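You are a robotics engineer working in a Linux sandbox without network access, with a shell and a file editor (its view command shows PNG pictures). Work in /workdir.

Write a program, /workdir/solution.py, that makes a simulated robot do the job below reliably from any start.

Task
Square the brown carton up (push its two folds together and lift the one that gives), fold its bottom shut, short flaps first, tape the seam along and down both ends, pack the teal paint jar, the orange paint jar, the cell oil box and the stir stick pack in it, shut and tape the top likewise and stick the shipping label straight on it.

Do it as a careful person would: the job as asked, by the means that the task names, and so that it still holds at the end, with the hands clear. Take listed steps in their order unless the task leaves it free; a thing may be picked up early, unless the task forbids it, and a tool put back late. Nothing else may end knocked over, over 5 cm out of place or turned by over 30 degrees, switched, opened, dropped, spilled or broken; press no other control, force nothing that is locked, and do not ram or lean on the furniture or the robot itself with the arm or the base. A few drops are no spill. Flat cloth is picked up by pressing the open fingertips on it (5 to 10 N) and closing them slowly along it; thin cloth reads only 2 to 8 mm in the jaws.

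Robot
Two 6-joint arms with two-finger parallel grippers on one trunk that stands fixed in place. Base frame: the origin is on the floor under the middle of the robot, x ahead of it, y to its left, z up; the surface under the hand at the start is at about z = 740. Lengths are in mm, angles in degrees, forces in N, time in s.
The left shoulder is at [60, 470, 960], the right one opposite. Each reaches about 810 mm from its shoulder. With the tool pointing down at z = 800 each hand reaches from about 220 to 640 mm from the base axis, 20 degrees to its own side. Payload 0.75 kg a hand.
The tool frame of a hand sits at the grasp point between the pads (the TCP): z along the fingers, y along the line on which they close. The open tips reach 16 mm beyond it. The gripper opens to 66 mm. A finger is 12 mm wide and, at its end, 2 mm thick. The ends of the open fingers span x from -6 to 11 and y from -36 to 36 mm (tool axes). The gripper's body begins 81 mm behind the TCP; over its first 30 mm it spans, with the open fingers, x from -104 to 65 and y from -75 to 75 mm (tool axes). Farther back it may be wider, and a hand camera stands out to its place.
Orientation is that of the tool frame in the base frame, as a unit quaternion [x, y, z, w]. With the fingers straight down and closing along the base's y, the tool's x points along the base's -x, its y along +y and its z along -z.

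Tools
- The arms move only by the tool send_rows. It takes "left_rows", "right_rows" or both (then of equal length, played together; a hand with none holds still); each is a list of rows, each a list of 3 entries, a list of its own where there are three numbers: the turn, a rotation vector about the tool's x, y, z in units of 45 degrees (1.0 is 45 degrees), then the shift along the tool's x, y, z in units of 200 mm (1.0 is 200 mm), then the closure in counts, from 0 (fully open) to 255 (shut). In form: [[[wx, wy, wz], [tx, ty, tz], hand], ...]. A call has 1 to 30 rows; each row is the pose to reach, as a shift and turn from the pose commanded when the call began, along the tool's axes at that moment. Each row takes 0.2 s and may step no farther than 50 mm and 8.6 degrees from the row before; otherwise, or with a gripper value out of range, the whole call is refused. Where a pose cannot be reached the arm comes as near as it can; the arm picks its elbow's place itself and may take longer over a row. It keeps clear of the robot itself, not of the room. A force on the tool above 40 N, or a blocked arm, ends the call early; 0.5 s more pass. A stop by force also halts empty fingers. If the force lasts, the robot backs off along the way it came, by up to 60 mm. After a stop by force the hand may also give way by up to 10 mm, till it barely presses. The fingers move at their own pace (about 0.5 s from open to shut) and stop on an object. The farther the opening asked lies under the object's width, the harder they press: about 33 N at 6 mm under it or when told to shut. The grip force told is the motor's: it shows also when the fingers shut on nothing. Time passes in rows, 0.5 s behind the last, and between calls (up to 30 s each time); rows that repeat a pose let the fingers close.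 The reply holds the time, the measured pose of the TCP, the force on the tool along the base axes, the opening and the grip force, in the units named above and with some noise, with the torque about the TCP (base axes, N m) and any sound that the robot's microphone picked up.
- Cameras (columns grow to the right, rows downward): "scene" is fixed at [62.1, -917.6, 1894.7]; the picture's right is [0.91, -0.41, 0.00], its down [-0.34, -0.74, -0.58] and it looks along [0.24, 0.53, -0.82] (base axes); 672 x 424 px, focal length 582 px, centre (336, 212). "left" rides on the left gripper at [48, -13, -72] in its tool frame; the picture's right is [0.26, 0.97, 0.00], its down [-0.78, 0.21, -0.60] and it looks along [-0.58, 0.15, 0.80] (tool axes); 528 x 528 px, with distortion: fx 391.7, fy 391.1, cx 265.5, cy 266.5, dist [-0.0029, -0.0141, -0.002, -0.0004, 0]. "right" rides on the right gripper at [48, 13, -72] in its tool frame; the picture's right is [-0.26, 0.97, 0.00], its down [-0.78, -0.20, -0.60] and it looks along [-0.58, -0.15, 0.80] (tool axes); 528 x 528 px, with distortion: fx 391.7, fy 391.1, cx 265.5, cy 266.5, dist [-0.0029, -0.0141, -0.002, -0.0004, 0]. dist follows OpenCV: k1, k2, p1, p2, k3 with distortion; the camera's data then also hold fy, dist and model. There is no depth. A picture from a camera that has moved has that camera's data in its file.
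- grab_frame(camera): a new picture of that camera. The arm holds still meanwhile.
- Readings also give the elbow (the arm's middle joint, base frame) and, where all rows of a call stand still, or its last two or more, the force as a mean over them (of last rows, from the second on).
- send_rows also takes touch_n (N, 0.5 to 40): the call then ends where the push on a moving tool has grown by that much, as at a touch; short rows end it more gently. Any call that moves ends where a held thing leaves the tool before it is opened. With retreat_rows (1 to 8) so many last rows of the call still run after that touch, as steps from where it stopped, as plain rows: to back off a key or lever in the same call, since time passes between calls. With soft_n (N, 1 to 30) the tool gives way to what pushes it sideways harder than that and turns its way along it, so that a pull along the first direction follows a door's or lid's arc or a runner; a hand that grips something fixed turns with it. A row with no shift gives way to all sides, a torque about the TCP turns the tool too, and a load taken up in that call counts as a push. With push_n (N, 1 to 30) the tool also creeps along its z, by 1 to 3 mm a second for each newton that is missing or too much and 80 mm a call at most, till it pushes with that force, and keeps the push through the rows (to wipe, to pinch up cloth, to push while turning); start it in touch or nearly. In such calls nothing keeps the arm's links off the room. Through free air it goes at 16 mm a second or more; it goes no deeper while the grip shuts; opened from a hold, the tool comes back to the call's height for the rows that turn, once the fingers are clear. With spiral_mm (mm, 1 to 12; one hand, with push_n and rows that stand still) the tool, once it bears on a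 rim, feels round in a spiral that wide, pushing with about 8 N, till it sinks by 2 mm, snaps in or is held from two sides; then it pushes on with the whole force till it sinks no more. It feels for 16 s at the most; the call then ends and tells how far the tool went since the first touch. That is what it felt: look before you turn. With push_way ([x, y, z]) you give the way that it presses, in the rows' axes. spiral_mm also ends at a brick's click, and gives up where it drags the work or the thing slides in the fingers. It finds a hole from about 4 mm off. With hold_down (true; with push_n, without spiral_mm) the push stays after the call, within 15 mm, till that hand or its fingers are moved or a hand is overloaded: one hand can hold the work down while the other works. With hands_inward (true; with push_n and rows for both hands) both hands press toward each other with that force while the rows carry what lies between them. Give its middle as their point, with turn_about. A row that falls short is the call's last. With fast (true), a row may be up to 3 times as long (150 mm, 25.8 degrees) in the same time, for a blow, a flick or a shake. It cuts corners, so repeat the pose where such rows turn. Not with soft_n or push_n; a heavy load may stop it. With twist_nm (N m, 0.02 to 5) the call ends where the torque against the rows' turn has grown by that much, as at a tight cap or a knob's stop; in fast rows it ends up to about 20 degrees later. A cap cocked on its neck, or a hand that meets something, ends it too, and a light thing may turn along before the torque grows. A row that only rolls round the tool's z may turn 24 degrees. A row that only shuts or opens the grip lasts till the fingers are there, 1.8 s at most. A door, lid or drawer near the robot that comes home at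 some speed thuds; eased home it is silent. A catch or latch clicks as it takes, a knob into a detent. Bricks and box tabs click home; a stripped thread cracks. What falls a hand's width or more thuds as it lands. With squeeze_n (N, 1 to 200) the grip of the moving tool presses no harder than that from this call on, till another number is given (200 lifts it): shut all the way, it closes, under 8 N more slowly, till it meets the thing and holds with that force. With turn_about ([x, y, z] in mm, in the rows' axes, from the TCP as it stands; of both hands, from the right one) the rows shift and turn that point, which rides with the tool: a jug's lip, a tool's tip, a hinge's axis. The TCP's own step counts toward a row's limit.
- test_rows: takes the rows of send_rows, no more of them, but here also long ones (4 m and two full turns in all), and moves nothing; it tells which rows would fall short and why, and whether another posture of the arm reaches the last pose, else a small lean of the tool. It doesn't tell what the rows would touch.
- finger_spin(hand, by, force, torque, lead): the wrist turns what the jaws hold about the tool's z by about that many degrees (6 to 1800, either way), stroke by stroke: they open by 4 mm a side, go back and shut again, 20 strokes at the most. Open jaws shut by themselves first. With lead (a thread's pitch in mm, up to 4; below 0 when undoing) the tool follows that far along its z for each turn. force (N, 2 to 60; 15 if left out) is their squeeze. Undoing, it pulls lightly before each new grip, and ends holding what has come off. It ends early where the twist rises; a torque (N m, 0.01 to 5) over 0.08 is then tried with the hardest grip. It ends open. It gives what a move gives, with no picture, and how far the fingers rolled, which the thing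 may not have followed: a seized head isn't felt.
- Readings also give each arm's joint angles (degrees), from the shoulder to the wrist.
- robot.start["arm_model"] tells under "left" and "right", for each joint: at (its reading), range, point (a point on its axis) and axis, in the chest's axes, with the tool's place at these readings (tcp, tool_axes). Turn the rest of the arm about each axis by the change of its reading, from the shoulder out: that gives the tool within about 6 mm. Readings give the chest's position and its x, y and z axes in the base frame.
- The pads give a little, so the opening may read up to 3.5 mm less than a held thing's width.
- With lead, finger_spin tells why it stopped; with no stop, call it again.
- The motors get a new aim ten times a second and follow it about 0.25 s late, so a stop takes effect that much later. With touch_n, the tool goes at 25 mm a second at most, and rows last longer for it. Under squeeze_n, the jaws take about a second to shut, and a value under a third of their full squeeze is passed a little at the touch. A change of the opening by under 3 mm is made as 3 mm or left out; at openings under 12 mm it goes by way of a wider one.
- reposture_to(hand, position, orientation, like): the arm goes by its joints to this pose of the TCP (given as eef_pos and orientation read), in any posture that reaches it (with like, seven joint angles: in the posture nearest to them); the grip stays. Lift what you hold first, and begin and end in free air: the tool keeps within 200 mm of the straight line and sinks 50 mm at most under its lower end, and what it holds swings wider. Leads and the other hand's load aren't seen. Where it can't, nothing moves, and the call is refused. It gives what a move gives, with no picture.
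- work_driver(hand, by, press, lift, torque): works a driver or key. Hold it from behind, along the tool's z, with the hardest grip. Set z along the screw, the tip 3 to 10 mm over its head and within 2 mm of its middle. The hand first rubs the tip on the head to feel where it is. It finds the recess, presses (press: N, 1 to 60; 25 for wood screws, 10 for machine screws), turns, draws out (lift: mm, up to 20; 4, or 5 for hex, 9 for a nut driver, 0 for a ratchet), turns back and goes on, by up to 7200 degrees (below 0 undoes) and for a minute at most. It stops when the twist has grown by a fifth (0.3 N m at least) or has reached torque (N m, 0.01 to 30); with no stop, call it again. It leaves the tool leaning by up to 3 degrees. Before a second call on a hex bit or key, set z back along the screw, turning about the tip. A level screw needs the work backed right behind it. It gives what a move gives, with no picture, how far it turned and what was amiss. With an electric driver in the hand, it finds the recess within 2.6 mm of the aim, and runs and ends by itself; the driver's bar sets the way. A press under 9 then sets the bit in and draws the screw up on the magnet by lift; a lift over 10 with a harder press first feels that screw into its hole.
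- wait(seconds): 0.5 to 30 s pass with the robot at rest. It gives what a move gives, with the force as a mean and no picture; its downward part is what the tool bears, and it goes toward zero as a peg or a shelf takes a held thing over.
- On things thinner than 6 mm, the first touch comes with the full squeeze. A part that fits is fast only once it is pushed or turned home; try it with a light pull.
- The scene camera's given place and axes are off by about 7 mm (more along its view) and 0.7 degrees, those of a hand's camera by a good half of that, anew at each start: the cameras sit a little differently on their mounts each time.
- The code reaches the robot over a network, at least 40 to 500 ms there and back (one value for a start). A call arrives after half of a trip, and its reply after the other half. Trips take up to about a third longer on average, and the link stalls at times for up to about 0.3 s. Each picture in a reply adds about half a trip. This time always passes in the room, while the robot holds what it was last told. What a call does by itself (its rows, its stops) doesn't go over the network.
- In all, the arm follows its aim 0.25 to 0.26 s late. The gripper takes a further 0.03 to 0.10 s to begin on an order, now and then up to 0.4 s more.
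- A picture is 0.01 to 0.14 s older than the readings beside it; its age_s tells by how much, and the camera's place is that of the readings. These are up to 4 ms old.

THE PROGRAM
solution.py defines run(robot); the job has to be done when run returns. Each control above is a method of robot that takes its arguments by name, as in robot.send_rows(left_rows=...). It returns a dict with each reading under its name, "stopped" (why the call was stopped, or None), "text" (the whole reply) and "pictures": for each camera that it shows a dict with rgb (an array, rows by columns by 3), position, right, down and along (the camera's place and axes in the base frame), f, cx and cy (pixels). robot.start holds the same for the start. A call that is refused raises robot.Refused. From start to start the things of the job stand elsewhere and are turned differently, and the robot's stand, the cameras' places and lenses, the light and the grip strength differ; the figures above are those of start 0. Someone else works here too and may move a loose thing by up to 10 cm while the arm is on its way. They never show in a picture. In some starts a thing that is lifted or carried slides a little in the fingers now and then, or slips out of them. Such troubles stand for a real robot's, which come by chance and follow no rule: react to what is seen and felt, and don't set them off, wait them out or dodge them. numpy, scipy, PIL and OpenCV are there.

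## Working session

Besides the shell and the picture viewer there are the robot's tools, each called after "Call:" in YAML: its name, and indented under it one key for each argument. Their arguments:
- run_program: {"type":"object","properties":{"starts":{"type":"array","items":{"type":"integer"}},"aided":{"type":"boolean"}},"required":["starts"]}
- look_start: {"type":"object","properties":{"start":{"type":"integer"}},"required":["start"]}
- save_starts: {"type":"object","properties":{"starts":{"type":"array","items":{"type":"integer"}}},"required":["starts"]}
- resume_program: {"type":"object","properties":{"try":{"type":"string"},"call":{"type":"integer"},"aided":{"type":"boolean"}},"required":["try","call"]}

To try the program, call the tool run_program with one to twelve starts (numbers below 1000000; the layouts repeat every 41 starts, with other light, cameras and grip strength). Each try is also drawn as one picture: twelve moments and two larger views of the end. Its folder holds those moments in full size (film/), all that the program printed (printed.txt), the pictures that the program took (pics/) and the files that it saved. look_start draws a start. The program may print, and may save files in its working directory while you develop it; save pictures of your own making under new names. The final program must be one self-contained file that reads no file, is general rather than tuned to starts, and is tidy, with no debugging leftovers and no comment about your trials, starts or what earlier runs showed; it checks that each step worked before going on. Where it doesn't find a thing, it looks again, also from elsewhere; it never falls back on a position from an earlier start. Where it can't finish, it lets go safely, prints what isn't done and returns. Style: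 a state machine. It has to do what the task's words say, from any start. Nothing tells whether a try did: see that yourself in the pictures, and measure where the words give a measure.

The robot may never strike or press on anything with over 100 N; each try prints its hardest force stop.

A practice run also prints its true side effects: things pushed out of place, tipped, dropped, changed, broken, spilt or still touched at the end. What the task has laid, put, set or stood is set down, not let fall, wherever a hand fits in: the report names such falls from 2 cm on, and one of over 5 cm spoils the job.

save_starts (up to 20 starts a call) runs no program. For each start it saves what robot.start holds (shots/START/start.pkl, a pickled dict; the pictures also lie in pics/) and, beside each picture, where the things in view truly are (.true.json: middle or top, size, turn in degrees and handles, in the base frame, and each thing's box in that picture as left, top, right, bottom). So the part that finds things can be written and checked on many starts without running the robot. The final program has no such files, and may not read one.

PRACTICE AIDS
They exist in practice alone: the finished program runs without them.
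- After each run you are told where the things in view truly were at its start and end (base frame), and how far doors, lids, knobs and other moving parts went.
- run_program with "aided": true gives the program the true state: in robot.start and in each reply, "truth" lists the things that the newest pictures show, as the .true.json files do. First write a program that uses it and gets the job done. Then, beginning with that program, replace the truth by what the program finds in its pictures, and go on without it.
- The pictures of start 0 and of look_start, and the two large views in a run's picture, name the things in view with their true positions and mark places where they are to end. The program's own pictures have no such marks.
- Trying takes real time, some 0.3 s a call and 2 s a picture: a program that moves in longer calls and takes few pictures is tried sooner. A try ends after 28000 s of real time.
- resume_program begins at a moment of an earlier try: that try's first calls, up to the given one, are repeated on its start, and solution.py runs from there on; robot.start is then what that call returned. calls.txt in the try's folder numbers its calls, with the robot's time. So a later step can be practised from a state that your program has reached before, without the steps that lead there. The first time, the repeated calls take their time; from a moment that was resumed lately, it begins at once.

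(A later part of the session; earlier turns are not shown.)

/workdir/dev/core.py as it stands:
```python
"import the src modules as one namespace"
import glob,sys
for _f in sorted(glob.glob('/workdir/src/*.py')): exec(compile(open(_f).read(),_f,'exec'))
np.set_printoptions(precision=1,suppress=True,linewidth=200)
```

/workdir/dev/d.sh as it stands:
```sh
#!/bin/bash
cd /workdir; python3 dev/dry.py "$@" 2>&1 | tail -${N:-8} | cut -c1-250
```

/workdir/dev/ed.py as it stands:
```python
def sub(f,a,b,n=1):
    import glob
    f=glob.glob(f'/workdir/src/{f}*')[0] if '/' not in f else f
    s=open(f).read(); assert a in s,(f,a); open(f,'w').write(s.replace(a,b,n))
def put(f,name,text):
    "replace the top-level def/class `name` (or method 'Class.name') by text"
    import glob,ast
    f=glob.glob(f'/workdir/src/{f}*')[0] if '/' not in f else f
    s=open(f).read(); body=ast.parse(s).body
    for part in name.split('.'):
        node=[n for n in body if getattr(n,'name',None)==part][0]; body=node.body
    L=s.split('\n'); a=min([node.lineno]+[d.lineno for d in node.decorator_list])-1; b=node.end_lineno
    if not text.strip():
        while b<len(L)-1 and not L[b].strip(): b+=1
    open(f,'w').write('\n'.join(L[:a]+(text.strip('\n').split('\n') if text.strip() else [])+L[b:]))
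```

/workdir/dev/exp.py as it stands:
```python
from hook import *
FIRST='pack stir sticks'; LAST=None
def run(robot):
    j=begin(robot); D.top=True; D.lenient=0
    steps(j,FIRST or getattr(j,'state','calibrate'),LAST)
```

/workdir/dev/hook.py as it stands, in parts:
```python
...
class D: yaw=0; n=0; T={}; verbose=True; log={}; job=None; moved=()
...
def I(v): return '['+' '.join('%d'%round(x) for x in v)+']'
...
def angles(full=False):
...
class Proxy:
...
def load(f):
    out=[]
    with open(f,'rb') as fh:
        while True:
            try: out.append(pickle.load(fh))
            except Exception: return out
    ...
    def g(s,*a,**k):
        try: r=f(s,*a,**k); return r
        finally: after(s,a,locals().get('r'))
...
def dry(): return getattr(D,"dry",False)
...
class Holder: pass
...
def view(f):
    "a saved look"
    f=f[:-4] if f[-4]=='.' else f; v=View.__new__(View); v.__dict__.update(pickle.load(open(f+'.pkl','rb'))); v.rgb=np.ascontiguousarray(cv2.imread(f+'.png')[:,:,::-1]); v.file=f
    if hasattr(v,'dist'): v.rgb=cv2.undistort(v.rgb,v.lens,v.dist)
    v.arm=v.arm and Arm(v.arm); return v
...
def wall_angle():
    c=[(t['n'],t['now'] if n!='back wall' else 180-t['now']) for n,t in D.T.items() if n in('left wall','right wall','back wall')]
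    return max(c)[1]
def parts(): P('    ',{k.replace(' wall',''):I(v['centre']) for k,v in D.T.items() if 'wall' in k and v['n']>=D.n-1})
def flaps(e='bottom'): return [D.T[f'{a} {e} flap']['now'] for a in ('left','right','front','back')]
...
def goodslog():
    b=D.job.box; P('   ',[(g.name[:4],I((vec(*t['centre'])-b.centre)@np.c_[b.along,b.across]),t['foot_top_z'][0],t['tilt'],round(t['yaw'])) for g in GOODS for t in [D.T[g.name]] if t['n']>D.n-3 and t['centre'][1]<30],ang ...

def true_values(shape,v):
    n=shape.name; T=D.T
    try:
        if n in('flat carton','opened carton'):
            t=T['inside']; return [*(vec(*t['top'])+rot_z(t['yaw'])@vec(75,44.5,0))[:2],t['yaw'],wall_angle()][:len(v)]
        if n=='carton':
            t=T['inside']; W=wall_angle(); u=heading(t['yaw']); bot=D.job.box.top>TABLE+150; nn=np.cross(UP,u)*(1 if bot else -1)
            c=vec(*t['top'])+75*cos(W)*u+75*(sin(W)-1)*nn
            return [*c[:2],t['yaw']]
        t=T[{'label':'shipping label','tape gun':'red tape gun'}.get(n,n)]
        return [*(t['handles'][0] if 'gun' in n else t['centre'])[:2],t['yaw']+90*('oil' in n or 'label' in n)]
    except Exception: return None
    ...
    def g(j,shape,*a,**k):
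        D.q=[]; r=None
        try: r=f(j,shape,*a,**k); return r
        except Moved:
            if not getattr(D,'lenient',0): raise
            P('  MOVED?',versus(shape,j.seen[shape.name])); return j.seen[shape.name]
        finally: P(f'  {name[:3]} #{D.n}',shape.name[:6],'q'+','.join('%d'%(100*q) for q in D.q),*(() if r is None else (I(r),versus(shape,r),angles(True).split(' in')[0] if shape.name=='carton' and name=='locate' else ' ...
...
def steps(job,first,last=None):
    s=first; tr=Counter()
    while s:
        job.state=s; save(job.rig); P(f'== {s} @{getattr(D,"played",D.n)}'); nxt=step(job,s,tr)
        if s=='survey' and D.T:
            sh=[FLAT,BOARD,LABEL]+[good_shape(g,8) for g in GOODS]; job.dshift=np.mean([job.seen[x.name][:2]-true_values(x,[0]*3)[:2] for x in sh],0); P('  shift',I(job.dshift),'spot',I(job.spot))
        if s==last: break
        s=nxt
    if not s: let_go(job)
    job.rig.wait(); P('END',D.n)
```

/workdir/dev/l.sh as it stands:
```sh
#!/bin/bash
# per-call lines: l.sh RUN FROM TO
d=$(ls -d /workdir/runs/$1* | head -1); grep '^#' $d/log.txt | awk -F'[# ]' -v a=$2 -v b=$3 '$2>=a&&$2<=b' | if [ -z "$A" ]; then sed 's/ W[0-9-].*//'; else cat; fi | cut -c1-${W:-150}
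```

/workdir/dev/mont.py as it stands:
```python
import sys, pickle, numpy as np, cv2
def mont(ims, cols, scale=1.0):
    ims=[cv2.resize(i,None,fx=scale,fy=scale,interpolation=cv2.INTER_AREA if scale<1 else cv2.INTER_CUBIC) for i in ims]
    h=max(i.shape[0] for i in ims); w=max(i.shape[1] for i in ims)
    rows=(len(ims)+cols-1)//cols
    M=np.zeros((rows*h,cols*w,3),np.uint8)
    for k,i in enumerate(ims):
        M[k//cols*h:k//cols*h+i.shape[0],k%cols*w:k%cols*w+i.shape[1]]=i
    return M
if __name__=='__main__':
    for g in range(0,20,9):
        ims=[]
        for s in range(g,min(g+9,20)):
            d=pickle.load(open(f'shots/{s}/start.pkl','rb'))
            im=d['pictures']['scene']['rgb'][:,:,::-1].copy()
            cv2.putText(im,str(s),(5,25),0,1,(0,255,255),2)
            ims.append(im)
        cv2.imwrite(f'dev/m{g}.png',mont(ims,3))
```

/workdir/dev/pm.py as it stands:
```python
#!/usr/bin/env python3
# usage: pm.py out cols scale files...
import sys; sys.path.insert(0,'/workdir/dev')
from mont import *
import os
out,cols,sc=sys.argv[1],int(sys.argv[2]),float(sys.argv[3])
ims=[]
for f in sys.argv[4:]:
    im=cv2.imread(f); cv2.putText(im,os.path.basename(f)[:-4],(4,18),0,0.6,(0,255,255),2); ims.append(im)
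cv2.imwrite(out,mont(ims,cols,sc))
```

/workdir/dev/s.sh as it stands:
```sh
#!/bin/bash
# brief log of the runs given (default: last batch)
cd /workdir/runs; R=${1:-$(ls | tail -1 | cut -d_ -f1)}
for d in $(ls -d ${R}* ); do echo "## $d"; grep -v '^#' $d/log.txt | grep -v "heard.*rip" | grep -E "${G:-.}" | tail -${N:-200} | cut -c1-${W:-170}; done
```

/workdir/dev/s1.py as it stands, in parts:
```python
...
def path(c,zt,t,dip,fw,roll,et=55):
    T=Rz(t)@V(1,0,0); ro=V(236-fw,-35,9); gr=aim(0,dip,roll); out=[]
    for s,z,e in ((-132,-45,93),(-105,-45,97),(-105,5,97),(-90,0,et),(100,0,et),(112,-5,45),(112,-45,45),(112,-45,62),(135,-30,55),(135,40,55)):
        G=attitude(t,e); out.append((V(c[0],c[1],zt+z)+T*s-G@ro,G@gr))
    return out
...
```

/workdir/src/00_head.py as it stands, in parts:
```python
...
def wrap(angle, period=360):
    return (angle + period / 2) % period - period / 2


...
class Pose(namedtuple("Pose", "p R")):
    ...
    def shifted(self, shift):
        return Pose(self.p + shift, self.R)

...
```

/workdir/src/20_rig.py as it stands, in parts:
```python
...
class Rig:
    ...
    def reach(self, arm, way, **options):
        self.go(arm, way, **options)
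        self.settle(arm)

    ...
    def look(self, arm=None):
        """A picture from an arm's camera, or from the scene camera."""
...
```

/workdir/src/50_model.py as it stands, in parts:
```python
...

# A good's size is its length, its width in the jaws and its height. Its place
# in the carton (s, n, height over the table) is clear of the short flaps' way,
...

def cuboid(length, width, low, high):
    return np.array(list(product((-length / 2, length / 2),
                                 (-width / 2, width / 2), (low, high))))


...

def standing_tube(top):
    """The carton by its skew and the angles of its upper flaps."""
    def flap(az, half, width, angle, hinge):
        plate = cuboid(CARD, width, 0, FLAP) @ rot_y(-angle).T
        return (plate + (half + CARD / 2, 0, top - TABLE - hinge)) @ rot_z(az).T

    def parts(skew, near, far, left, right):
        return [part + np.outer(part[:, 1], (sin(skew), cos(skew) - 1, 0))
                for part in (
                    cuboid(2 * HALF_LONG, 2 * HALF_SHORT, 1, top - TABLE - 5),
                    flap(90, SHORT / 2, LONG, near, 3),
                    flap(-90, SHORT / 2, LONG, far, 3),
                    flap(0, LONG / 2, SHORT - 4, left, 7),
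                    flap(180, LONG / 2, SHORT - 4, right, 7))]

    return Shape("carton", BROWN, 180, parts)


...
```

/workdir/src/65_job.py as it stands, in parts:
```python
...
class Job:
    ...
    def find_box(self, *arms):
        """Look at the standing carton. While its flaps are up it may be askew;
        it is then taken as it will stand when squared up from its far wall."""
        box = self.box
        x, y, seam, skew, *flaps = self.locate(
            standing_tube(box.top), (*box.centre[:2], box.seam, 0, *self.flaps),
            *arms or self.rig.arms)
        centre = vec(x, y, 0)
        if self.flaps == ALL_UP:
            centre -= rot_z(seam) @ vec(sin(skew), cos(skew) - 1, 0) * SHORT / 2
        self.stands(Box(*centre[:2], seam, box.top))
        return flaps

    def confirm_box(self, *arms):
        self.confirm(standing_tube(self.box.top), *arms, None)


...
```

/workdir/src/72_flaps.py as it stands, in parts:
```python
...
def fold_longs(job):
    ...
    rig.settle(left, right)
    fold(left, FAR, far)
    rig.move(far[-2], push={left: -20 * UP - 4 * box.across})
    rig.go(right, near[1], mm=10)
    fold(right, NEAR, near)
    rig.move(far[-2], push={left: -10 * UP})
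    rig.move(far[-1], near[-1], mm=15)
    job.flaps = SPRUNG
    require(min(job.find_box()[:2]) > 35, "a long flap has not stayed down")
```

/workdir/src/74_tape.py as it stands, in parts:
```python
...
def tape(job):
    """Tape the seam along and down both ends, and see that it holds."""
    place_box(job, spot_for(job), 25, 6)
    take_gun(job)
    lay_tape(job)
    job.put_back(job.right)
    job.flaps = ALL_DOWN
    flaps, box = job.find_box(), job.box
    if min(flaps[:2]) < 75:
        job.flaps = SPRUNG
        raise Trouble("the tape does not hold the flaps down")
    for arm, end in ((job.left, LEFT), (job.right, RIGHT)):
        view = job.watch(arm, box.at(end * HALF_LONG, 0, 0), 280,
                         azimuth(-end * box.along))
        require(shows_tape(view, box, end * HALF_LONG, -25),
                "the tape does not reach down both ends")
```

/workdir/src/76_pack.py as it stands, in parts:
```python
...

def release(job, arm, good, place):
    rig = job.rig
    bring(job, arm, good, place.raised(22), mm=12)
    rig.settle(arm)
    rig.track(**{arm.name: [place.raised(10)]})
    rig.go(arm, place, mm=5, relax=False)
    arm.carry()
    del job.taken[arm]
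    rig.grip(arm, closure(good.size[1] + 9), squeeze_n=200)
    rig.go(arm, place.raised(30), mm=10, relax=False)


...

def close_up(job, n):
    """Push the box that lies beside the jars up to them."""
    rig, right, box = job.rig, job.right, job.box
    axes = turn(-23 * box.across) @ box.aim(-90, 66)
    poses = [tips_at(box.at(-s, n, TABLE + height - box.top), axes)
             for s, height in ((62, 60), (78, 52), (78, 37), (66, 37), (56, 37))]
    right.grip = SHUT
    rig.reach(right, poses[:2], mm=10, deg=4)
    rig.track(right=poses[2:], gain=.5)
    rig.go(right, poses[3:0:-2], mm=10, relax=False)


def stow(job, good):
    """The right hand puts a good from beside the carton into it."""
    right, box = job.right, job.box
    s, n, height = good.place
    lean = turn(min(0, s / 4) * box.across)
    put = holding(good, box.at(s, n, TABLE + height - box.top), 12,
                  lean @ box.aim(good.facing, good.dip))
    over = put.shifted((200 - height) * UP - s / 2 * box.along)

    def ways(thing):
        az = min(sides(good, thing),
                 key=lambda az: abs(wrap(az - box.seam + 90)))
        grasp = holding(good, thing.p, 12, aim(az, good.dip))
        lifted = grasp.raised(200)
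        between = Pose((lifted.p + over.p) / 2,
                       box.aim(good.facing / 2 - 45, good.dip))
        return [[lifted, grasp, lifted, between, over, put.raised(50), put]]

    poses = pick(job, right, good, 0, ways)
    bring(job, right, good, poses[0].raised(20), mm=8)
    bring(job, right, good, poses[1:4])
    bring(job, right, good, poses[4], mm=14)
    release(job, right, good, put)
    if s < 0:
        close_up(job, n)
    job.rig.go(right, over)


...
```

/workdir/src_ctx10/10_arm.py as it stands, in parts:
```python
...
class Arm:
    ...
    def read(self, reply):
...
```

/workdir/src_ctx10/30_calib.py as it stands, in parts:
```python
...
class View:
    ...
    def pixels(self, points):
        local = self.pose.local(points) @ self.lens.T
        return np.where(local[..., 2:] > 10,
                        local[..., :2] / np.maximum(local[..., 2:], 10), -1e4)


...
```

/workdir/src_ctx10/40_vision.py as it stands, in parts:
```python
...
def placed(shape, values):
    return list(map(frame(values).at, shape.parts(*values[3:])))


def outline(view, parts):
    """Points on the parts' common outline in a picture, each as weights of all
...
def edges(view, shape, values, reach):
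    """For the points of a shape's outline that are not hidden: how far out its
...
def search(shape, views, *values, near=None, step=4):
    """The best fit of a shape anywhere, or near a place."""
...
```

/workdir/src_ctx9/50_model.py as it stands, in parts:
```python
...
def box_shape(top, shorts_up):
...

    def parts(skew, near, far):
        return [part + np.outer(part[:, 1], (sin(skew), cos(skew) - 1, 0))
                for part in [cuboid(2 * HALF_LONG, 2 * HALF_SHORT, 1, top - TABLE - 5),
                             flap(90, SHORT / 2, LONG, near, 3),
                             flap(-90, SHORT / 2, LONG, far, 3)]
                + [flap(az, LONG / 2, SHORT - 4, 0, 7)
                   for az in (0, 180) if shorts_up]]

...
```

```bash
cd /workdir; A=1 dev/l.sh 111 645 653 | sed 's/ W.*T:/ T:/'; A=1 dev/l.sh 111 829 834 | sed 's/ W.*T:/ T:/'; python3 - <<'E'
import sys; sys.path.insert(0,'dev')
from hook import *
b=Box(350,-244,96,ON_BOTTOM)
S=load('runs/111_start46/states.bin')
for n0 in (602,662,783):
  j,n,T,_=pickle.loads([v for n,k,v in S if n>=n0][0])
  print([(g.name[:4],t['n'],I((vec(*t['centre'])-b.centre)@np.c_[b.along,b.across]),t['foot_top_z'],t['tilt'],round(t['yaw'])) for g in GOODS for t in [T[g.name]]])
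E
python3 dev/pm.py dev/a.png 2 .9 runs/111_start46/L635_scene.png runs/111_start46/L634_right.png 2>&1; ls runs/111_start46/L60*.png
```

```text
#645 l [268 -171 890] e[2 1 2] F[0 7 8] g2 r [370 -329 890] e[-2 -2 -1] F[-5 -5 0] g0 T:51,27,0,0
#646 l [269 -172 890] e[3 0 2] F[1 5 9] g2 r [372 -315 879] e[2 -4 1] F[-5 -4 3] g0 T:51,45,0,0
#647 l [268 -172 891] e[3 0 2] F[0 5 8] g2 r [371 -303 862] e[1 -2 1] F[2 -3 6] g0 T:51,68,0,0
#648 r [369 -312 849] e[-2 6 2] F[3 4 7] g0 T:51,80,0,0
#649 l [268 -172 890] e[2 0 2] F[0 7 10] g2 r [369 -313 832] e[-2 6 3] F[-6 0 4] g0 T:51,104,0,0
#650 l [268 -172 890] e[2 0 2] F[2 2 10] g2 r [369 -320 818] e[-2 6 1] F[1 5 6] g0 T:51,127,0,0
#651 l [268 -172 890] e[2 -1 2] F[4 -3 9] g2 r [370 -324 814] e[-2 10 4] F[-4 8 22] g0 T:51,136,0,0
#652 l [268 -173 890] e[2 -1 2] F[4 -2 9] g2 r [370 -324 813] e[-3 16 7] F[-10 14 36] g0 T:51,136,0,-1
#653 r [368 -300 901] e[-2 -1 0] F[1 1 -5] g0 T:51,75,0,-1
#829 r [369 -316 846] e[-2 0 0] F[0 1 3] g0 T:55,84,0,0
#830 l [268 -177 890] e[1 0 1] F[4 -8 5] g2 r [370 -318 830] e[-2 0 1] F[-5 -4 2] g0 T:55,109,0,0
#831 l [268 -176 890] e[1 0 1] F[5 -8 6] g2 r [371 -323 818] e[-1 2 0] F[1 2 7] g0 T:55,131,0,0
#832 l [268 -177 889] e[1 0 1] F[4 -6 5] g2 r [373 -323 813] e[0 10 4] F[-1 8 16] g0 T:55,136,0,0
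#833 l [268 -177 889] e[1 0 1] F[5 -10 5] g2 r [373 -323 813] e[0 16 7] F[-5 12 29] g0 T:55,136,0,-1
#834 r [369 -298 901] e[-2 -1 0] F[0 0 -5] g0 T:55,82,0,0
[('teal', 602, '[21 40]', [743.0, 791.0], 5, -97), ('oran', 602, '[19 -32]', [743.0, 791.0], 5, 82), ('cell', 602, '[-40 17]', [747.0, 783.0], 0, -85), ('stir', 602, '[12 3]', [785.0, 815.0], 5, 6)]
[('teal', 663, '[18 40]', [743.0, 790.0], 5, -96), ('oran', 663, '[16 -34]', [743.0, 790.0], 5, 83), ('cell', 663, '[-42 18]', [747.0, 783.0], 0, -84), ('stir', 663, '[8 3]', [785.0, 815.0], 5, 7)]
[('teal', 784, '[15 43]', [743.0, 790.0], 5, -97), ('oran', 784, '[14 -31]', [743.0, 791.0], 5, 82), ('cell', 663, '[-42 18]', [747.0, 783.0], 0, -84), ('stir', 784, '[4 5]', [785.0, 815.0], 5, 6)]
runs/111_start46/L601_left.png
runs/111_start46/L603_right.png
runs/111_start46/L604_scene.png
runs/111_start46/L607_left.png
runs/111_start46/L608_scene.png
```

```bash
cd /workdir; python3 - <<'E'
import sys; sys.path.insert(0,'dev')
from ed import *
put('76','close_up','')
sub('76','''    release(job, right, good, put)
    if s < 0:
        close_up(job, n)
''','''    release(job, right, good, put, good.slide * box.along)
''')
sub('76',"def release(job, arm, good, place):\n","def release(job, arm, good, place, onward=0):\n    \"\"\"Lower a good at a place, shift it onward and let it go.\"\"\"\n")
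sub('76','''    rig.go(arm, place, mm=5, relax=False)
''','''    rig.go(arm, place, mm=5, relax=False)
    if np.any(onward):
        place = place.shifted(onward)
        rig.reach(arm, place, mm=4, relax=False)
''')
sub('76',"TABLE + height - box.top), 12,","TABLE + height - box.top), 10,"); sub('76',"thing.p, 12, aim","thing.p, 10, aim"); sub('76',"min(0, s / 4)","min(0, s / 5)")
s=open('src/50_model.py').read(); a=s.index("# A good's size"); b=s.index("def cuboid")
open('src/50_model.py','w').write(s[:a]+'''# A good's size is its length, its width in the jaws and its height. It is
# lowered at its place in the carton (s, n, height over the table) and slid on
# along the seam, out of the short flaps' way. facing and dip tell how the hand
# fits in there.
Good = namedtuple("Good", "name colour size round place slide facing dip")
GOODS = (
    Good("teal paint jar", TEAL, (54, 54, 42), True, (17, 42, 10), 0, -90, 68),
    Good("orange paint jar", ORANGE, (54, 54, 42), True, (17, -25, 10), 0, 90, 68),
    Good("cell oil box", PURPLE, (75, 40, 36), False, (-43, 23, 15), 12, -90, 67),
    Good("stir stick pack", YELLOW, (105, 40, 26), False, (6, 7, 49), 0, -90, 80))


'''+s[b:])
sub('dev/hook.py',"        if s==last: break\n","        if s.startswith(('pack','fold top s')) and D.T and not dry(): job.rig.look(job.right); goodslog()\n        if s==last: break\n")
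sub('dev/hook.py',"            t=T['inside']; W=wall_angle()","            t=T['inside']; assert t['n']>D.n-6; W=wall_angle()")
E
sed -i "s/^FIRST=.*/FIRST='pack cell oil'; LAST=None/" dev/exp.py; dev/d.sh 110_start46 436; sed -n 433,436p runs/110_start46/calls.txt
```

```text
Traceback (most recent call last):
  File "/workdir/dev/dry.py", line 28, in <module>
    if len(args)>1: r=pickle.loads([v for n,k,v in load(f'/workdir/runs/{args[0]}/states.bin') if n==int(args[1])][-1])[3]
                      ~~~~~~~~~~~~^^^^^^^^^^^^^^^^^^^^^^^^^^^^^^^^^^^^^^^^^^^^^^^^^^^^^^^^^^^^^^^^^^^^^^^^^^^^^^^^^^^^^
TypeError: Good.__new__() missing 1 required positional argument: 'dip'
433 920.2 s send_rows
434 922.8 s send_rows
435 928.0 s send_rows
436 928.2 s grab_frame
```

Call:
resume_program:
  try: "110_start46"
  call: 434
  aided: true

```text
start 46: the program ran to its end; ended at 921 s after 0 calls; force stops 0; side effects: order board was pushed out of place; picture: runs/112_start46/film.png
truly, at the start (base frame, mm): brown carton middle [457.0, -317.0, 742.0], turned -59.0 degrees; teal paint jar middle [445.0, 121.0, 769.0], turned -96.0 degrees; brown carton inside top [419.0, -340.0, 818.0], turned -59.0 degrees; orange paint jar middle [434.0, 21.0, 769.0], turned -96.0 degrees; cell oil box middle [347.0, 146.0, 766.0], turned -96.0 degrees; stir stick pack middle [336.0, 44.0, 761.0], turned -96.0 degrees; shipping label middle [564.0, -69.0, 815.0], turned -80.0 degrees; order board middle [385.0, 77.0, 744.0], turned -96.0 degrees; brown carton left bottom flap middle [369.0, -335.0, 748.0], turned to 0.0 degrees (shut 90.0, open 0.0); brown carton front bottom flap middle [381.0, -362.0, 742.0], turned to 0.0 degrees (shut 90.0, open 0.0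); brown carton left wall middle [441.0, -291.0, 748.0], turned to 2.0 degrees (shut 90.0, open 0.0); rumpled yellow t-shirt middle [607.0, 133.0, 776.0], its own corners (two of the hem, then the upper outer ends) [[607.0, 213.0, 742.0], [618.0, 140.0, 742.0], [515.0, 86.0, 741.0], [690.0, 188.0, 741.0]], the middle of its top edge [594.0, 51.0, 745.0], 19% lying open; label feeder middle [589.0, -65.0, 777.0], turned -80.0 degrees; brown carton left top flap middle [514.0, -247.0, 748.0], turned to 0.0 degrees (shut 90.0, open 0.0); brown carton front top flap middle [533.0, -271.0, 742.0], turned to 0.0 degrees (shut 90.0, open 0.0); brown carton back bottom flap middle [458.0, -491.0, 751.0], turned to 0.0 degrees (shut 90.0, open 0.0)
truly, at the end (base frame, mm): brown carton middle [422.0, -209.0, 792.0], turned -85.0 degrees; orange paint jar middle [316.0, -207.0, 768.0], turned 81.0 degrees; cell oil box middle [352.0, 216.0, 766.0], turned -97.0 degrees; stir stick pack middle [339.0, 113.0, 761.0], turned -97.0 degrees; shipping label middle [564.0, -69.0, 815.0], turned -80.0 degrees; brown carton back top flap middle [269.0, -226.0, 881.0], turned to 0.7 degrees (shut 90.0, open 0.0); brown carton front top flap middle [421.0, -209.0, 881.0], turned to 0.4 degrees (shut 90.0, open 0.0); brown carton left top flap middle [335.0, -111.0, 877.0], turned to 0.0 degrees (shut 90.0, open 0.0); brown carton right top flap middle [355.0, -324.0, 877.0], turned to -0.0 degrees (shut 90.0, open 0.0); brown carton back wall middle [269.0, -226.0, 792.0], turned to 91.0 degrees (shut 90.0, open 0.0); brown carton left wall middle [335.0, -111.0, 792.0], turned to 89.0 degrees (shut 90.0, open 0.0); brown carton right wall middle [355.0, -324.0, 792.0], turned to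 89.0 degrees (shut 90.0, open 0.0); brown carton back bottom flap middle [307.0, -222.0, 742.0], turned to 90.5 degrees (shut 90.0, open 0.0); brown carton left bottom flap middle [340.0, -149.0, 746.0], turned to 90.9 degrees (shut 90.0, open 0.0); label feeder middle [589.0, -65.0, 777.0], turned -80.0 degrees; order board middle [388.0, 145.0, 744.0], turned -97.0 degrees
truly, parts that move: brown carton left bottom flap turns from 90 (shut) to 0 (open) degrees: 0 at the start, 0 to 95.1 on the way, 90.9 at the end; brown carton front bottom flap turns from 90 (shut) to 0 (open) degrees: 0 at the start, -1.2 to 90.5 on the way, 90.4 at the end; brown carton left wall turns from 90 (shut) to 0 (open) degrees: 2 at the start, 2 to 89 on the way, 89 at the end; brown carton left top flap turns from 90 (shut) to 0 (open) degrees: 0 at the start, 0 to 0 on the way, 0 at the end; brown carton front top flap turns from 90 (shut) to 0 (open) degrees: 0 at the start, -0.6 to 4.9 on the way, 0.4 at the end; brown carton back bottom flap turns from 90 (shut) to 0 (open) degrees: 0 at the start, -7.8 to 90.6 on the way, 90.5 at the end; brown carton right bottom flap turns from 90 (shut) to 0 (open) degrees: 96.3 at the start, 93.5 to 96.3 on the way, 93.5 at the end; brown carton right wall turns from 90 (shut) to 0 (open) degrees: 87.4 at the start, 87.4 to 89 on the way, 89 at the end
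```

```bash
cd /workdir; N=70 W=200 dev/s.sh | sed 's/ B:[^ ]*//' | grep -v "  con \|stir s q"
```

```text
## 112_start46
FAILED 0 TypeError("Good.__new__() missing 1 required positional argument: 'dip'") [('exp.py', 4)]
```

```bash
cd /workdir; echo "Good.__new__.__defaults__=(0,)" >> dev/hook.py; dev/d.sh 110_start46 436
```

```text
dry end 771
```

Call:
resume_program:
  try: "110_start46"
  call: 434
  aided: true

```text
start 46: the program ran to its end; ended at 1612 s after 378 calls; force stops 0; side effects: order board was pushed out of place; picture: runs/113_start46/film.png
truly, at the start (base frame, mm): brown carton middle [457.0, -317.0, 742.0], turned -59.0 degrees; teal paint jar middle [445.0, 121.0, 769.0], turned -96.0 degrees; brown carton inside top [419.0, -340.0, 818.0], turned -59.0 degrees; orange paint jar middle [434.0, 21.0, 769.0], turned -96.0 degrees; cell oil box middle [347.0, 146.0, 766.0], turned -96.0 degrees; stir stick pack middle [336.0, 44.0, 761.0], turned -96.0 degrees; shipping label middle [564.0, -69.0, 815.0], turned -80.0 degrees; order board middle [385.0, 77.0, 744.0], turned -96.0 degrees; brown carton left bottom flap middle [369.0, -335.0, 748.0], turned to 0.0 degrees (shut 90.0, open 0.0); brown carton front bottom flap middle [381.0, -362.0, 742.0], turned to 0.0 degrees (shut 90.0, open 0.0); brown carton left wall middle [441.0, -291.0, 748.0], turned to 2.0 degrees (shut 90.0, open 0.0); rumpled yellow t-shirt middle [607.0, 133.0, 776.0], its own corners (two of the hem, then the upper outer ends) [[607.0, 213.0, 742.0], [618.0, 140.0, 742.0], [515.0, 86.0, 741.0], [690.0, 188.0, 741.0]], the middle of its top edge [594.0, 51.0, 745.0], 19% lying open; label feeder middle [589.0, -65.0, 777.0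], turned -80.0 degrees; brown carton left top flap middle [514.0, -247.0, 748.0], turned to 0.0 degrees (shut 90.0, open 0.0); brown carton front top flap middle [533.0, -271.0, 742.0], turned to 0.0 degrees (shut 90.0, open 0.0); brown carton back bottom flap middle [458.0, -491.0, 751.0], turned to 0.0 degrees (shut 90.0, open 0.0)
truly, at the end (base frame, mm): brown carton middle [425.0, -218.0, 792.0], turned -87.0 degrees; orange paint jar middle [320.0, -212.0, 767.0], turned 79.0 degrees; stir stick pack middle [355.0, -223.0, 800.0], turned 4.0 degrees; shipping label middle [564.0, -69.0, 815.0], turned -80.0 degrees; brown carton right top flap middle [352.0, -293.0, 845.0], turned to 82.0 degrees (shut 90.0, open 0.0); brown carton back top flap middle [272.0, -230.0, 882.0], turned to -0.4 degrees (shut 90.0, open 0.0); brown carton front top flap middle [425.0, -218.0, 881.0], turned to 0.0 degrees (shut 90.0, open 0.0); brown carton right wall middle [355.0, -331.0, 793.0], turned to 89.0 degrees (shut 90.0, open 0.0); brown carton left top flap middle [344.0, -148.0, 861.0], turned to 54.5 degrees (shut 90.0, open 0.0); brown carton back wall middle [272.0, -230.0, 793.0], turned to 91.0 degrees (shut 90.0, open 0.0)
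truly, parts that move: brown carton left bottom flap turns from 90 (shut) to 0 (open) degrees: 0 at the start, 0 to 90.9 on the way, 89.7 at the end; brown carton front bottom flap turns from 90 (shut) to 0 (open) degrees: 0 at the start, 0 to 90.4 on the way, 89.9 at the end; brown carton left wall turns from 90 (shut) to 0 (open) degrees: 2 at the start, 2 to 89 on the way, 89 at the end; brown carton left top flap turns from 90 (shut) to 0 (open) degrees: 0 at the start, 0 to 100.7 on the way, 54.5 at the end; brown carton front top flap turns from 90 (shut) to 0 (open) degrees: 0 at the start, -1.4 to 0.8 on the way, 0 at the end; brown carton back bottom flap turns from 90 (shut) to 0 (open) degrees: 0 at the start, 0 to 90.5 on the way, 90.4 at the end; brown carton back top flap turns from 90 (shut) to 0 (open) degrees: 0.7 at the start, -1.5 to 0.7 on the way, -0.4 at the end; brown carton right top flap turns from 90 (shut) to 0 (open) degrees: -0 at the start, -0.9 to 136.9 on the way, 82 at the end
```

```bash
cd /workdir; N=70 W=200 dev/s.sh | sed 's/ B:[^ ]*//' | grep -v "  con \|stir s q"
```

```text
## 113_start46
resumed from /workdir/runs/110_start46/states.bin 436 dist 7.6
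== pack cell oil @436
  loc #441 carton q81 [350 -221 95 -1 2 4 1 5] d[0 -3 0] W89
  loc #444 cell o q75 [360 215 172] d[3 0 -1] 
  loc #464 cell o q74 [333 -13 5] d[0 0 0] 
    [('teal', '[21 41]', 743.0, 6, -98), ('oran', '[16 -33]', 743.0, 5, 81), ('cell', '[-34 20]', 748.0, 0, -86)] W89
== pack stir sticks @481
  loc #487 carton q78 [350 -222 95 -1 1 3 -1 5]  W89
! TROUBLE 514 pack stir sticks: the stir stick pack has moved ['76:183', '76:170', '76:92', '65:106']
    [('oran', '[18 -33]', 743.0, 5, 81), ('stir', '[194 77]', 740.0, 0, 5)] W89
== pack stir sticks @519
  loc #525 carton q77 [350 -222 95 -1 1 3 0 5]  W89
    [('teal', '[22 41]', 743.0, 6, -98), ('oran', '[17 -32]', 743.0, 5, 81), ('cell', '[-32 21]', 747.0, 0, -86), ('stir', '[6 3]', 785.0, 5, 6)] W89
== fold top short flaps @565
  loc #571 carton q80 [350 -222 95 -1 1 3 0 5]  W89
  loc #602 carton q80 [353 -226 93 -1 -3 3 55 1]  W89 T:51,0,0,0
! TROUBLE 620 fold top short flaps: a short flap does not go in far enough ['72:90', '72:75', '00:28']
    [('teal', '[25 37]', 743.0, 6, -98), ('oran', '[18 -36]', 743.0, 5, 81), ('cell', '[-31 19]', 747.0, 0, -86), ('stir', '[7 -1]', 785.0, 5, 6)] W89 T:51,75,0,-1
== fold top short flaps @627
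  loc #633 carton q74 [351 -224 95 -1 -4 3 88 88]  W89 T:51,75,0,-1
  loc #664 carton q84 [352 -226 94 -2 -2 3 88 88]  W89 T:52,75,0,0
! TROUBLE 682 fold top short flaps: a short flap does not go in far enough ['72:90', '72:75', '00:28']
    [('teal', '[23 41]', 743.0, 6, -98), ('oran', '[17 -33]', 743.0, 5, 81), ('cell', '[-32 21]', 747.0, 0, -86), ('stir', '[5 3]', 785.0, 5, 6)] W89 T:52,79,0,0
== fold top short flaps @689
  loc #695 carton q76 [352 -225 94 -1 -3 3 88 88]  W89 T:52,79,0,0
  loc #725 carton q83 [353 -226 93 -2 -2 3 88 88]  W89 T:53,79,0,0
! TROUBLE 743 fold top short flaps: a short flap does not go in far enough ['72:90', '72:75', '00:28']
    [('teal', '[23 40]', 743.0, 6, -99), ('oran', '[17 -33]', 743.0, 5, 80), ('cell', '[-32 21]', 747.0, 0, -87), ('stir', '[5 2]', 785.0, 5, 5)] W89 T:53,81,0,0
== fold top short flaps @750
  loc #756 carton q76 [353 -226 94 -2 -3 3 88 88]  W89 T:53,81,0,0
  loc #787 carton q83 [353 -227 92 -2 -2 3 88 88]  W89 T:54,81,0,0
! TROUBLE 805 fold top short flaps: a short flap does not go in far enough ['72:90', '72:75', '00:28']
! TROUBLE 805 not done: fold top short flaps, fold top long flaps, tape top, stick label, restore board 
    [('teal', '[22 41]', 743.0, 6, -100), ('oran', '[16 -33]', 743.0, 5, 79), ('cell', '[-33 20]', 747.0, 0, -88), ('stir', '[4 2]', 785.0, 5, 4)] W89 T:54,82,0,0
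END 814
```

```bash
cd /workdir; python3 - <<'E'
import sys; sys.path.insert(0,'dev')
from ed import *
sub('50','''def standing_tube(top):
    """The carton by its skew and the angles of its upper flaps."""''','''def standing_tube(top, left, right):
    """The carton with its upper short flaps at two angles. Its values are its
    skew and the angles of the long flaps."""''')
sub('50',"def parts(skew, near, far, left, right):","def parts(skew, near, far):")
sub('65','''            standing_tube(box.top), (*box.centre[:2], box.seam, 0, *self.flaps),
''','''            standing_tube(box.top, *self.flaps[2:]),
            (*box.centre[:2], box.seam, 0, *self.flaps[:2]),
''')
sub('65',"standing_tube(self.box.top), *arms","standing_tube(self.box.top, *self.flaps[2:]), *arms")
sub('72',"min(job.find_box()[:2])","min(job.find_box())"); sub('74',"min(flaps[:2])","min(flaps)")
sub('50',"(17, 42, 10)","(19, 42, 10)"); sub('50',"(17, -25, 10)","(20, -25, 10)"); sub('50',"(-43, 23, 15), 12","(-41, 23, 15), 13")
E
python3 - <<'E'
import sys; sys.path.insert(0,'dev')
from hook import *
import re
for run,ns in(('113',(441,487,525,571)),('110',(351,395,492))):
  for n in ns:
    fs=[f for f in sorted(glob.glob(f'runs/{run}_start46/L*.png')) if n-5<=int(re.search(r'L(\d+)',f)[1])<=n][-3:]
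    V=[view(f) for f in fs]; T={t['name'][13:]:t for v in V for t in v.truth}
    c=np.mean([T[k]['centre'] for k in('left wall','right wall')],0)
    r=fit(standing_tube(ON_BOTTOM,0,0),(350,-220,95,0,0,0),V); print(n,c,'%.2f'%r.quality,r.values,[fit(standing_tube(ON_BOTTOM,0,0),r.values,[v],10,99).values[:2]-c[:2] for v in V])
E
```

```text
441 [ 345.  -217.5  792. ] 0.80 [ 350.1 -220.3   94.6   -0.1    1.1    3.6] [array([4. , 1.2]), array([ 5.2, -2.2]), array([5.1, 0.8])]
487 [ 345.  -217.5  792. ] 0.81 [ 350.1 -220.9   94.6   -0.3    2.1    3.3] [array([4.2, 1. ]), array([ 5.2, -3.4]), array([ 5.1, -0.8])]
525 [ 345.  -217.5  792. ] 0.81 [ 349.9 -220.8   94.6   -0.2    1.8    3.4] [array([3.9, 1. ]), array([ 4.9, -3.3]), array([ 5.2, -0.8])]
571 [ 345.  -217.5  792. ] 0.80 [ 350.  -220.7   94.7   -0.2    1.4    3.5] [array([4.1, 1. ]), array([ 5. , -3.1]), array([ 5.1, -0.6])]
351 [ 345.  -217.5  792. ] 0.76 [ 349.7 -220.5   94.9    0.     3.4    3.7] [array([3.9, 1.9]), array([ 4.5, -2.6]), array([4.8, 0. ])]
395 [ 345.  -217.5  792. ] 0.79 [ 349.4 -220.4   94.9   -0.2    2.3    3.6] [array([3.6, 1.1]), array([ 4.4, -2.6]), array([4.8, 0.6])]
492 [ 337. -222.  792.] 0.85 [ 341.9 -224.8  100.7   -1.3    0.3    1.6] [array([3.5, 2.2]), array([ 4.9, -2.7]), array([4.6, 0.7])]
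```

```bash
cd /workdir; cat >> dev/hook.py <<'E'
def looks(run,n,k=3,back=5):
    import re
    return [view(f) for f in [f for f in sorted(glob.glob(f'/workdir/runs/{run}*/L*.png')) if n-back<=int(re.search(r'L(\d+)',f)[1])<=n][-k:]]
def overlay(V,shape,val,out='/workdir/dev/a.png',scale=1):
    ims=[]
    for v in V:
        im=v.rgb[:,:,::-1].copy(); parts=placed(shape,val); w,_=outline(v,parts)
        for p in v.pixels(w@np.vstack(parts)): cv2.circle(im,tuple(np.rint(p*8).astype(int)),6,(0,255,0),-1,shift=3)
        ims.append(cv2.resize(im,None,fx=scale*528/im.shape[0],fy=scale*528/im.shape[0],interpolation=cv2.INTER_AREA))
    cv2.imwrite(out,np.hstack(ims))
E
python3 - <<'E'
import sys; sys.path.insert(0,'dev')
from hook import *
V=looks('113',441); sh=standing_tube(ON_BOTTOM,0,0); val=vec(350,-217.5,94.7,0,.7,.4)
overlay(V[:2],sh,val)
for v in V:
    t=edges(v,sh,val,6); t=t[~np.isnan(t[:,0])]; a=np.degrees(np.arctan2(t[:,2],t[:,1]))
    print([(k,int(m.sum()),round(float(np.median(t[m,0])),1)) for k in(0,90,180,-90) for m in [abs(wrap(a-k-5))<30] if m.any()])
E
```

```text
[(0, 26, -3.1), (90, 19, -1.0), (180, 60, 0.7), (-90, 17, -1.9)]
[(0, 35, -3.2), (90, 21, -3.3), (180, 37, 0.1), (-90, 68, 1.8)]
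[(0, 8, -0.7), (90, 6, 0.1), (180, 37, -0.4), (-90, 11, 0.1)]
```

View /workdir/dev/a.png

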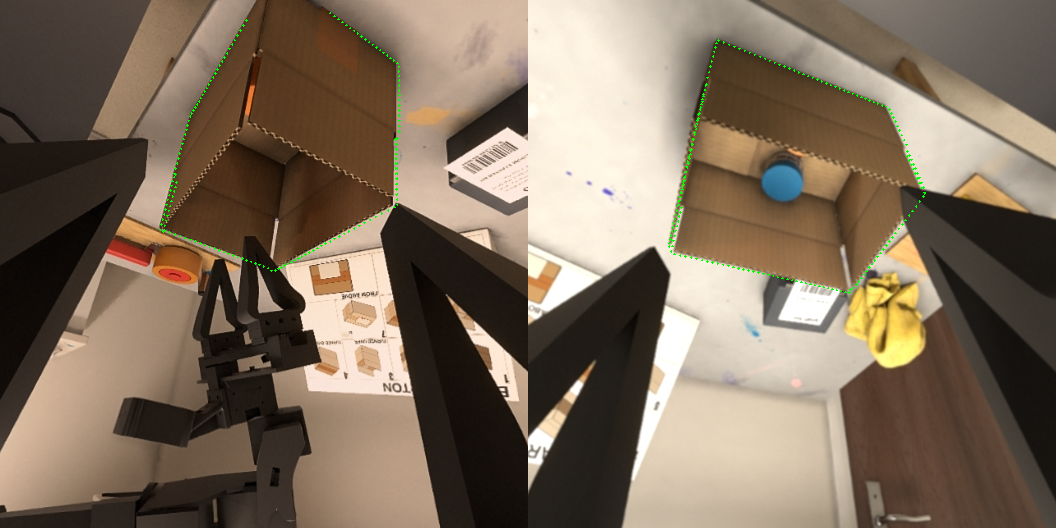

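Call:
resume_program:
  try: "110_start46"
  call: 388
  aided: true

```text
start 46: the program ran to its end; ended at 1743 s after 460 calls; force stops 0; side effects: order board was pushed out of place; picture: runs/114_start46/film.png
truly, at the start (base frame, mm): brown carton middle [457.0, -317.0, 742.0], turned -59.0 degrees; teal paint jar middle [445.0, 121.0, 769.0], turned -96.0 degrees; brown carton inside top [419.0, -340.0, 818.0], turned -59.0 degrees; orange paint jar middle [434.0, 21.0, 769.0], turned -96.0 degrees; cell oil box middle [347.0, 146.0, 766.0], turned -96.0 degrees; stir stick pack middle [336.0, 44.0, 761.0], turned -96.0 degrees; shipping label middle [564.0, -69.0, 815.0], turned -80.0 degrees; order board middle [385.0, 77.0, 744.0], turned -96.0 degrees; brown carton left bottom flap middle [369.0, -335.0, 748.0], turned to 0.0 degrees (shut 90.0, open 0.0); brown carton front bottom flap middle [381.0, -362.0, 742.0], turned to 0.0 degrees (shut 90.0, open 0.0); brown carton left wall middle [441.0, -291.0, 748.0], turned to 2.0 degrees (shut 90.0, open 0.0); rumpled yellow t-shirt middle [607.0, 133.0, 776.0], its own corners (two of the hem, then the upper outer ends) [[607.0, 213.0, 742.0], [618.0, 140.0, 742.0], [515.0, 86.0, 741.0], [690.0, 188.0, 741.0]], the middle of its top edge [594.0, 51.0, 745.0], 19% lying open; label feeder middle [589.0, -65.0, 777.0], turned -80.0 degrees; brown carton left top flap middle [514.0, -247.0, 748.0], turned to 0.0 degrees (shut 90.0, open 0.0); brown carton front top flap middle [533.0, -271.0, 742.0], turned to 0.0 degrees (shut 90.0, open 0.0); brown carton back bottom flap middle [458.0, -491.0, 751.0], turned to 0.0 degrees (shut 90.0, open 0.0)
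truly, at the end (base frame, mm): brown carton middle [386.0, -36.0, 792.0], turned -24.0 degrees; orange paint jar middle [437.0, 89.0, 769.0], turned -97.0 degrees; cell oil box middle [392.0, -100.0, 765.0], turned -27.0 degrees; stir stick pack middle [335.0, -120.0, 784.0], turned 34.0 degrees; shipping label middle [564.0, -69.0, 815.0], turned -80.0 degrees; brown carton back top flap middle [325.0, -181.0, 881.0], turned to -5.0 degrees (shut 90.0, open 0.0); brown carton back wall middle [326.0, -178.0, 792.0], turned to 91.1 degrees (shut 90.0, open 0.0); brown carton right top flap middle [419.0, -135.0, 834.0], turned to 97.5 degrees (shut 90.0, open 0.0)
truly, parts that move: brown carton left bottom flap turns from 90 (shut) to 0 (open) degrees: 0 at the start, 0 to 95.1 on the way, 89.7 at the end; brown carton front bottom flap turns from 90 (shut) to 0 (open) degrees: 0 at the start, -1.2 to 90.5 on the way, 90 at the end; brown carton left wall turns from 90 (shut) to 0 (open) degrees: 2 at the start, 2 to 89 on the way, 88.9 at the end; brown carton left top flap turns from 90 (shut) to 0 (open) degrees: 0 at the start, 0 to 163.6 on the way, 91 at the end; brown carton front top flap turns from 90 (shut) to 0 (open) degrees: 0 at the start, -1.3 to 90.9 on the way, 53.6 at the end; brown carton back bottom flap turns from 90 (shut) to 0 (open) degrees: 0 at the start, -7.8 to 90.6 on the way, 90 at the end; brown carton right bottom flap turns from 90 (shut) to 0 (open) degrees: 96.3 at the start, 89.7 to 96.3 on the way, 89.7 at the end; brown carton right wall turns from 90 (shut) to 0 (open) degrees: 87.4 at the start, 87.4 to 89 on the way, 88.9 at the end
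```

```bash
cd /workdir; N=70 W=150 dev/s.sh | sed 's/ B:[^ ]*//' | grep -v "  con \|stir s q" | sed -n '/== fold top long/,$p'; n=$(grep -m1 "== fold top long" runs/114_start46/log.txt | sed 's/.*@//'); A=1 dev/l.sh 114 $((n+8)) $((n+32)) | sed 's/ W.*T:/ T:/'
```

```text
== fold top long flaps @652
  loc #658 carton q72 [359 -118 140 -3 0 1] d[-2 1 0] W89 T:90,97,0,0
  loc #679 carton q73 [354 -107 141 -3 52 54]  W89 T:91,97,53,48
== tape top @677
  loc #684 carton q70 [355 -107 141 -2 52 54]  W89 T:91,97,53,48
  loc #687 tape g q90 [330 -784 0] d[-3 -1 0] 
! TROUBLE 698 tape top: the carton has moved ['74:131', '74:101', '74:82', '65:129']
== tape top @709
  loc #714 carton q71 [355 -107 141 -2 51 54]  W89 T:91,97,53,48
  loc #717 tape g q90 [328 -783 1] d[-2 -1 0] 
! TROUBLE 728 tape top: the carton has moved ['74:131', '74:101', '74:82', '65:129']
== tape top @739
  loc #744 carton q70 [355 -107 141 -2 52 54]  W89 T:91,97,53,48
  loc #747 tape g q90 [327 -780 2] d[-2 -1 0] 
! TROUBLE 757 tape top: the carton has moved ['74:131', '74:101', '74:82', '65:129']
== tape top @768
  loc #773 carton q72 [355 -107 141 -2 52 54]  W89 T:91,97,53,48
  loc #776 tape g q91 [327 -778 2] d[-2 0 0] 
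  loc #843 carton q56,56,56,19 [361 -109 156 -1 95 88]  W88 T:91,97,53,-5
! TROUBLE 845 tape top: the tape does not reach down both ends ['74:141', '00:28']
! TROUBLE 845 not done: tape top, stick label, restore board 
END 850
#660 l [439 14 949] e[5 0 3] F[-7 4 1] g0 T:90,97,0,0
#662 l [426 -31 896] e[5 -1 3] F[-8 8 1] g0 r [281 -195 891] e[-1 -1 -2] F[-4 -5 2] g0 T:90,97,0,0
#663 r [300 -172 880] e[-2 -2 -1] F[-5 -6 3] g0 T:90,97,0,0
#664 l [424 -32 892] e[2 -2 -1] F[12 -11 -3] g0 r [303 -170 880] e[1 0 0] F[-8 -6 0] g0 T:90,97,0,0
#665 l [395 -77 899] e[18 5 6] F[-4 12 2] g0 T:90,97,27,7
#666 l [385 -81 894] e[8 1 2] F[16 -8 -1] g0 T:90,97,34,9
#667 l [383 -81 894] e[7 1 2] F[15 -7 -2] g0 T:90,97,35,9
#668 l [365 -95 844] e[-4 -4 -4] F[-1 -2 7] g0 T:90,97,90,1
#669 l [365 -94 843] e[-4 -4 -5] F[7 -2 14] g0 T:91,97,90,1
#670 r [280 -194 892] e[-2 0 -1] F[6 5 -3] g0 T:92,97,90,1
#671 r [324 -144 890] e[-3 -3 -2] F[-11 -10 -1] g0 T:94,97,90,35
#672 r [335 -131 851] e[1 1 2] F[-2 -2 11] g0 T:94,97,90,90
#673 l [365 -95 843] e[-4 -4 -5] F[-2 -2 8] g0 T:94,97,90,90
#674 l [391 -28 923] e[4 0 0] F[10 -10 -2] g0 r [321 -197 923] e[-2 -1 -2] F[3 3 -4] g0 T:91,97,53,48
#675 l [236 62 1087] e[5 0 0] F[4 -8 4] g66 T:91,97,53,48
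#677 r [220 -229 1119] e[-1 0 -1] F[1 1 -4] g66 T:91,97,53,48
#680 l [232 73 1088] e[6 0 0] F[4 -9 4] g66 T:91,97,53,48
#682 r [219 -222 1118] e[0 -1 -2] F[-2 -4 -5] g66 T:91,97,53,48
```

```bash
cd /workdir; grep "con .*carton" runs/114_start46/log.txt | cut -c1-70; grep -E "^#[0-9]+ l \[[0-9 -]+ 1[0-9]{3}\]" runs/114_start46/log.txt | awk '{printf "%s%s,%s,%s ", $1,$6,$7,$8}' | cut -c1-900; echo; A=1 dev/l.sh 114 783 812 | sed 's/ W.*T:/ T:/'; python3 dev/pm.py dev/a.png 2 .8 runs/114_start46/L698_scene.png runs/114_start46/L843_scene.png
```

```text
  con #581 carton q83 [349 -217 95 3 0 3]  
  con #661 carton q72 [361 -118 140 -3 0 1] d[0 1 0] 
  con #698 carton q70
  con #728 carton q71
  con #757 carton q65
  con #786 carton q45 [354 -104 141 -2 52 54]  
#391e[1,0,0] #415e[0,-1,-1] #430e[0,-2,-1] #438e[7,0,0] #463e[4,-1,-1] #470e[3,-1,-2] #476e[6,1,0] #501e[3,-1,-1] #525e[6,0,1] #550e[3,-1,0] #573e[6,0,2] #647e[4,-1,-1] #654e[5,0,2] #675e[5,0,0] #680e[6,0,0] #709e[3,-2,-1] #710e[5,-1,0] #739e[4,-1,-2] #740e[5,0,0] #768e[4,-2,-2] #769e[6,1,0] #838e[6,1,-1] #844e[6,-1,3] #846e[6,-1,3] #849e[5,-1,-2] 

#783 r [376 -775 868] e[0 1 -2] F[1 -1 -11] g22 T:91,97,53,48
#784 l [312 -69 933] e[4 -1 1] F[1 -1 3] g66 T:91,97,53,48
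#785 l [307 -67 930] e[0 1 -2] F[3 -11 -2] g66 T:91,97,53,48
#787 l [307 -67 902] e[-1 1 1] F[0 -1 3] g66 T:91,97,53,48
#788 l [306 -68 889] e[-1 0 1] F[0 0 4] g66 T:91,97,53,49
#789 l [306 -69 879] e[-1 -1 3] F[-1 0 6] g66 T:91,97,57,56
#790 l [306 -71 869] e[-1 -3 4] F[-1 -1 7] g66 T:91,97,68,66
#791 l [309 -69 860] e[2 -1 4] F[0 1 8] g66 T:91,97,77,78
#792 l [309 -69 854] e[2 -1 4] F[0 -2 12] g66 T:91,97,84,84
#793 l [307 -67 849] e[0 1 -1] F[0 0 23] g66 T:94,97,90,90
#795 r [519 -223 1040] e[-1 -1 -1] F[2 0 -10] g22 T:94,97,90,90
#796 r [503 -212 963] e[-2 -2 -1] F[2 0 0] g22 T:94,97,90,90
#797 r [502 -211 961] e[-2 -1 -4] F[-8 -4 -5] g22 T:94,97,90,90
#798 r [493 -201 962] e[1 -2 -1] F[12 3 -4] g22 T:94,97,90,90
#799 r [487 -194 967] e[-4 4 0] F[-4 -7 -6] g23 T:94,97,90,90
#800 r [487 -193 984] e[-4 5 -1] F[5 -2 -11] g23 T:94,97,90,90
#801 r [488 -194 1000] e[-2 4 -3] F[6 -2 -11] g23 T:94,97,90,90
#802 r [488 -194 1023] e[-3 4 4] F[4 -2 -7] g23 T:94,97,90,90
#803 r [492 -203 1020] e[2 -5 -1] F[12 4 -3] g22 T:94,97,90,90
#804 r [479 -192 1039] e[2 -4 -1] F[10 5 -2] g22 T:94,97,90,90
#805 r [453 -168 1050] e[1 -1 0] F[9 6 -2] g22 T:94,97,90,90
#806 r [428 -149 1037] e[-1 -1 -7] F[9 8 -2] g22 T:94,97,90,90
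#807 r [403 -129 1035] e[-2 -1 -6] F[3 4 -2] g22 T:94,97,90,90
#808 r [372 -104 1032] e[-2 -1 -7] F[-4 -7 -7] g22 T:94,97,90,90
#809 l [311 -68 882] e[4 0 1] F[1 -2 -5] g66 T:91,97,53,85
#810 l [383 -58 880] e[5 -2 3] F[-8 9 1] g0 T:90,97,53,84
#811 l [379 -57 876] e[2 -1 -1] F[9 -10 -2] g0 T:90,97,53,84
#812 l [378 -60 852] e[0 -4 7] F[-2 2 7] g0 T:90,97,73,84
```

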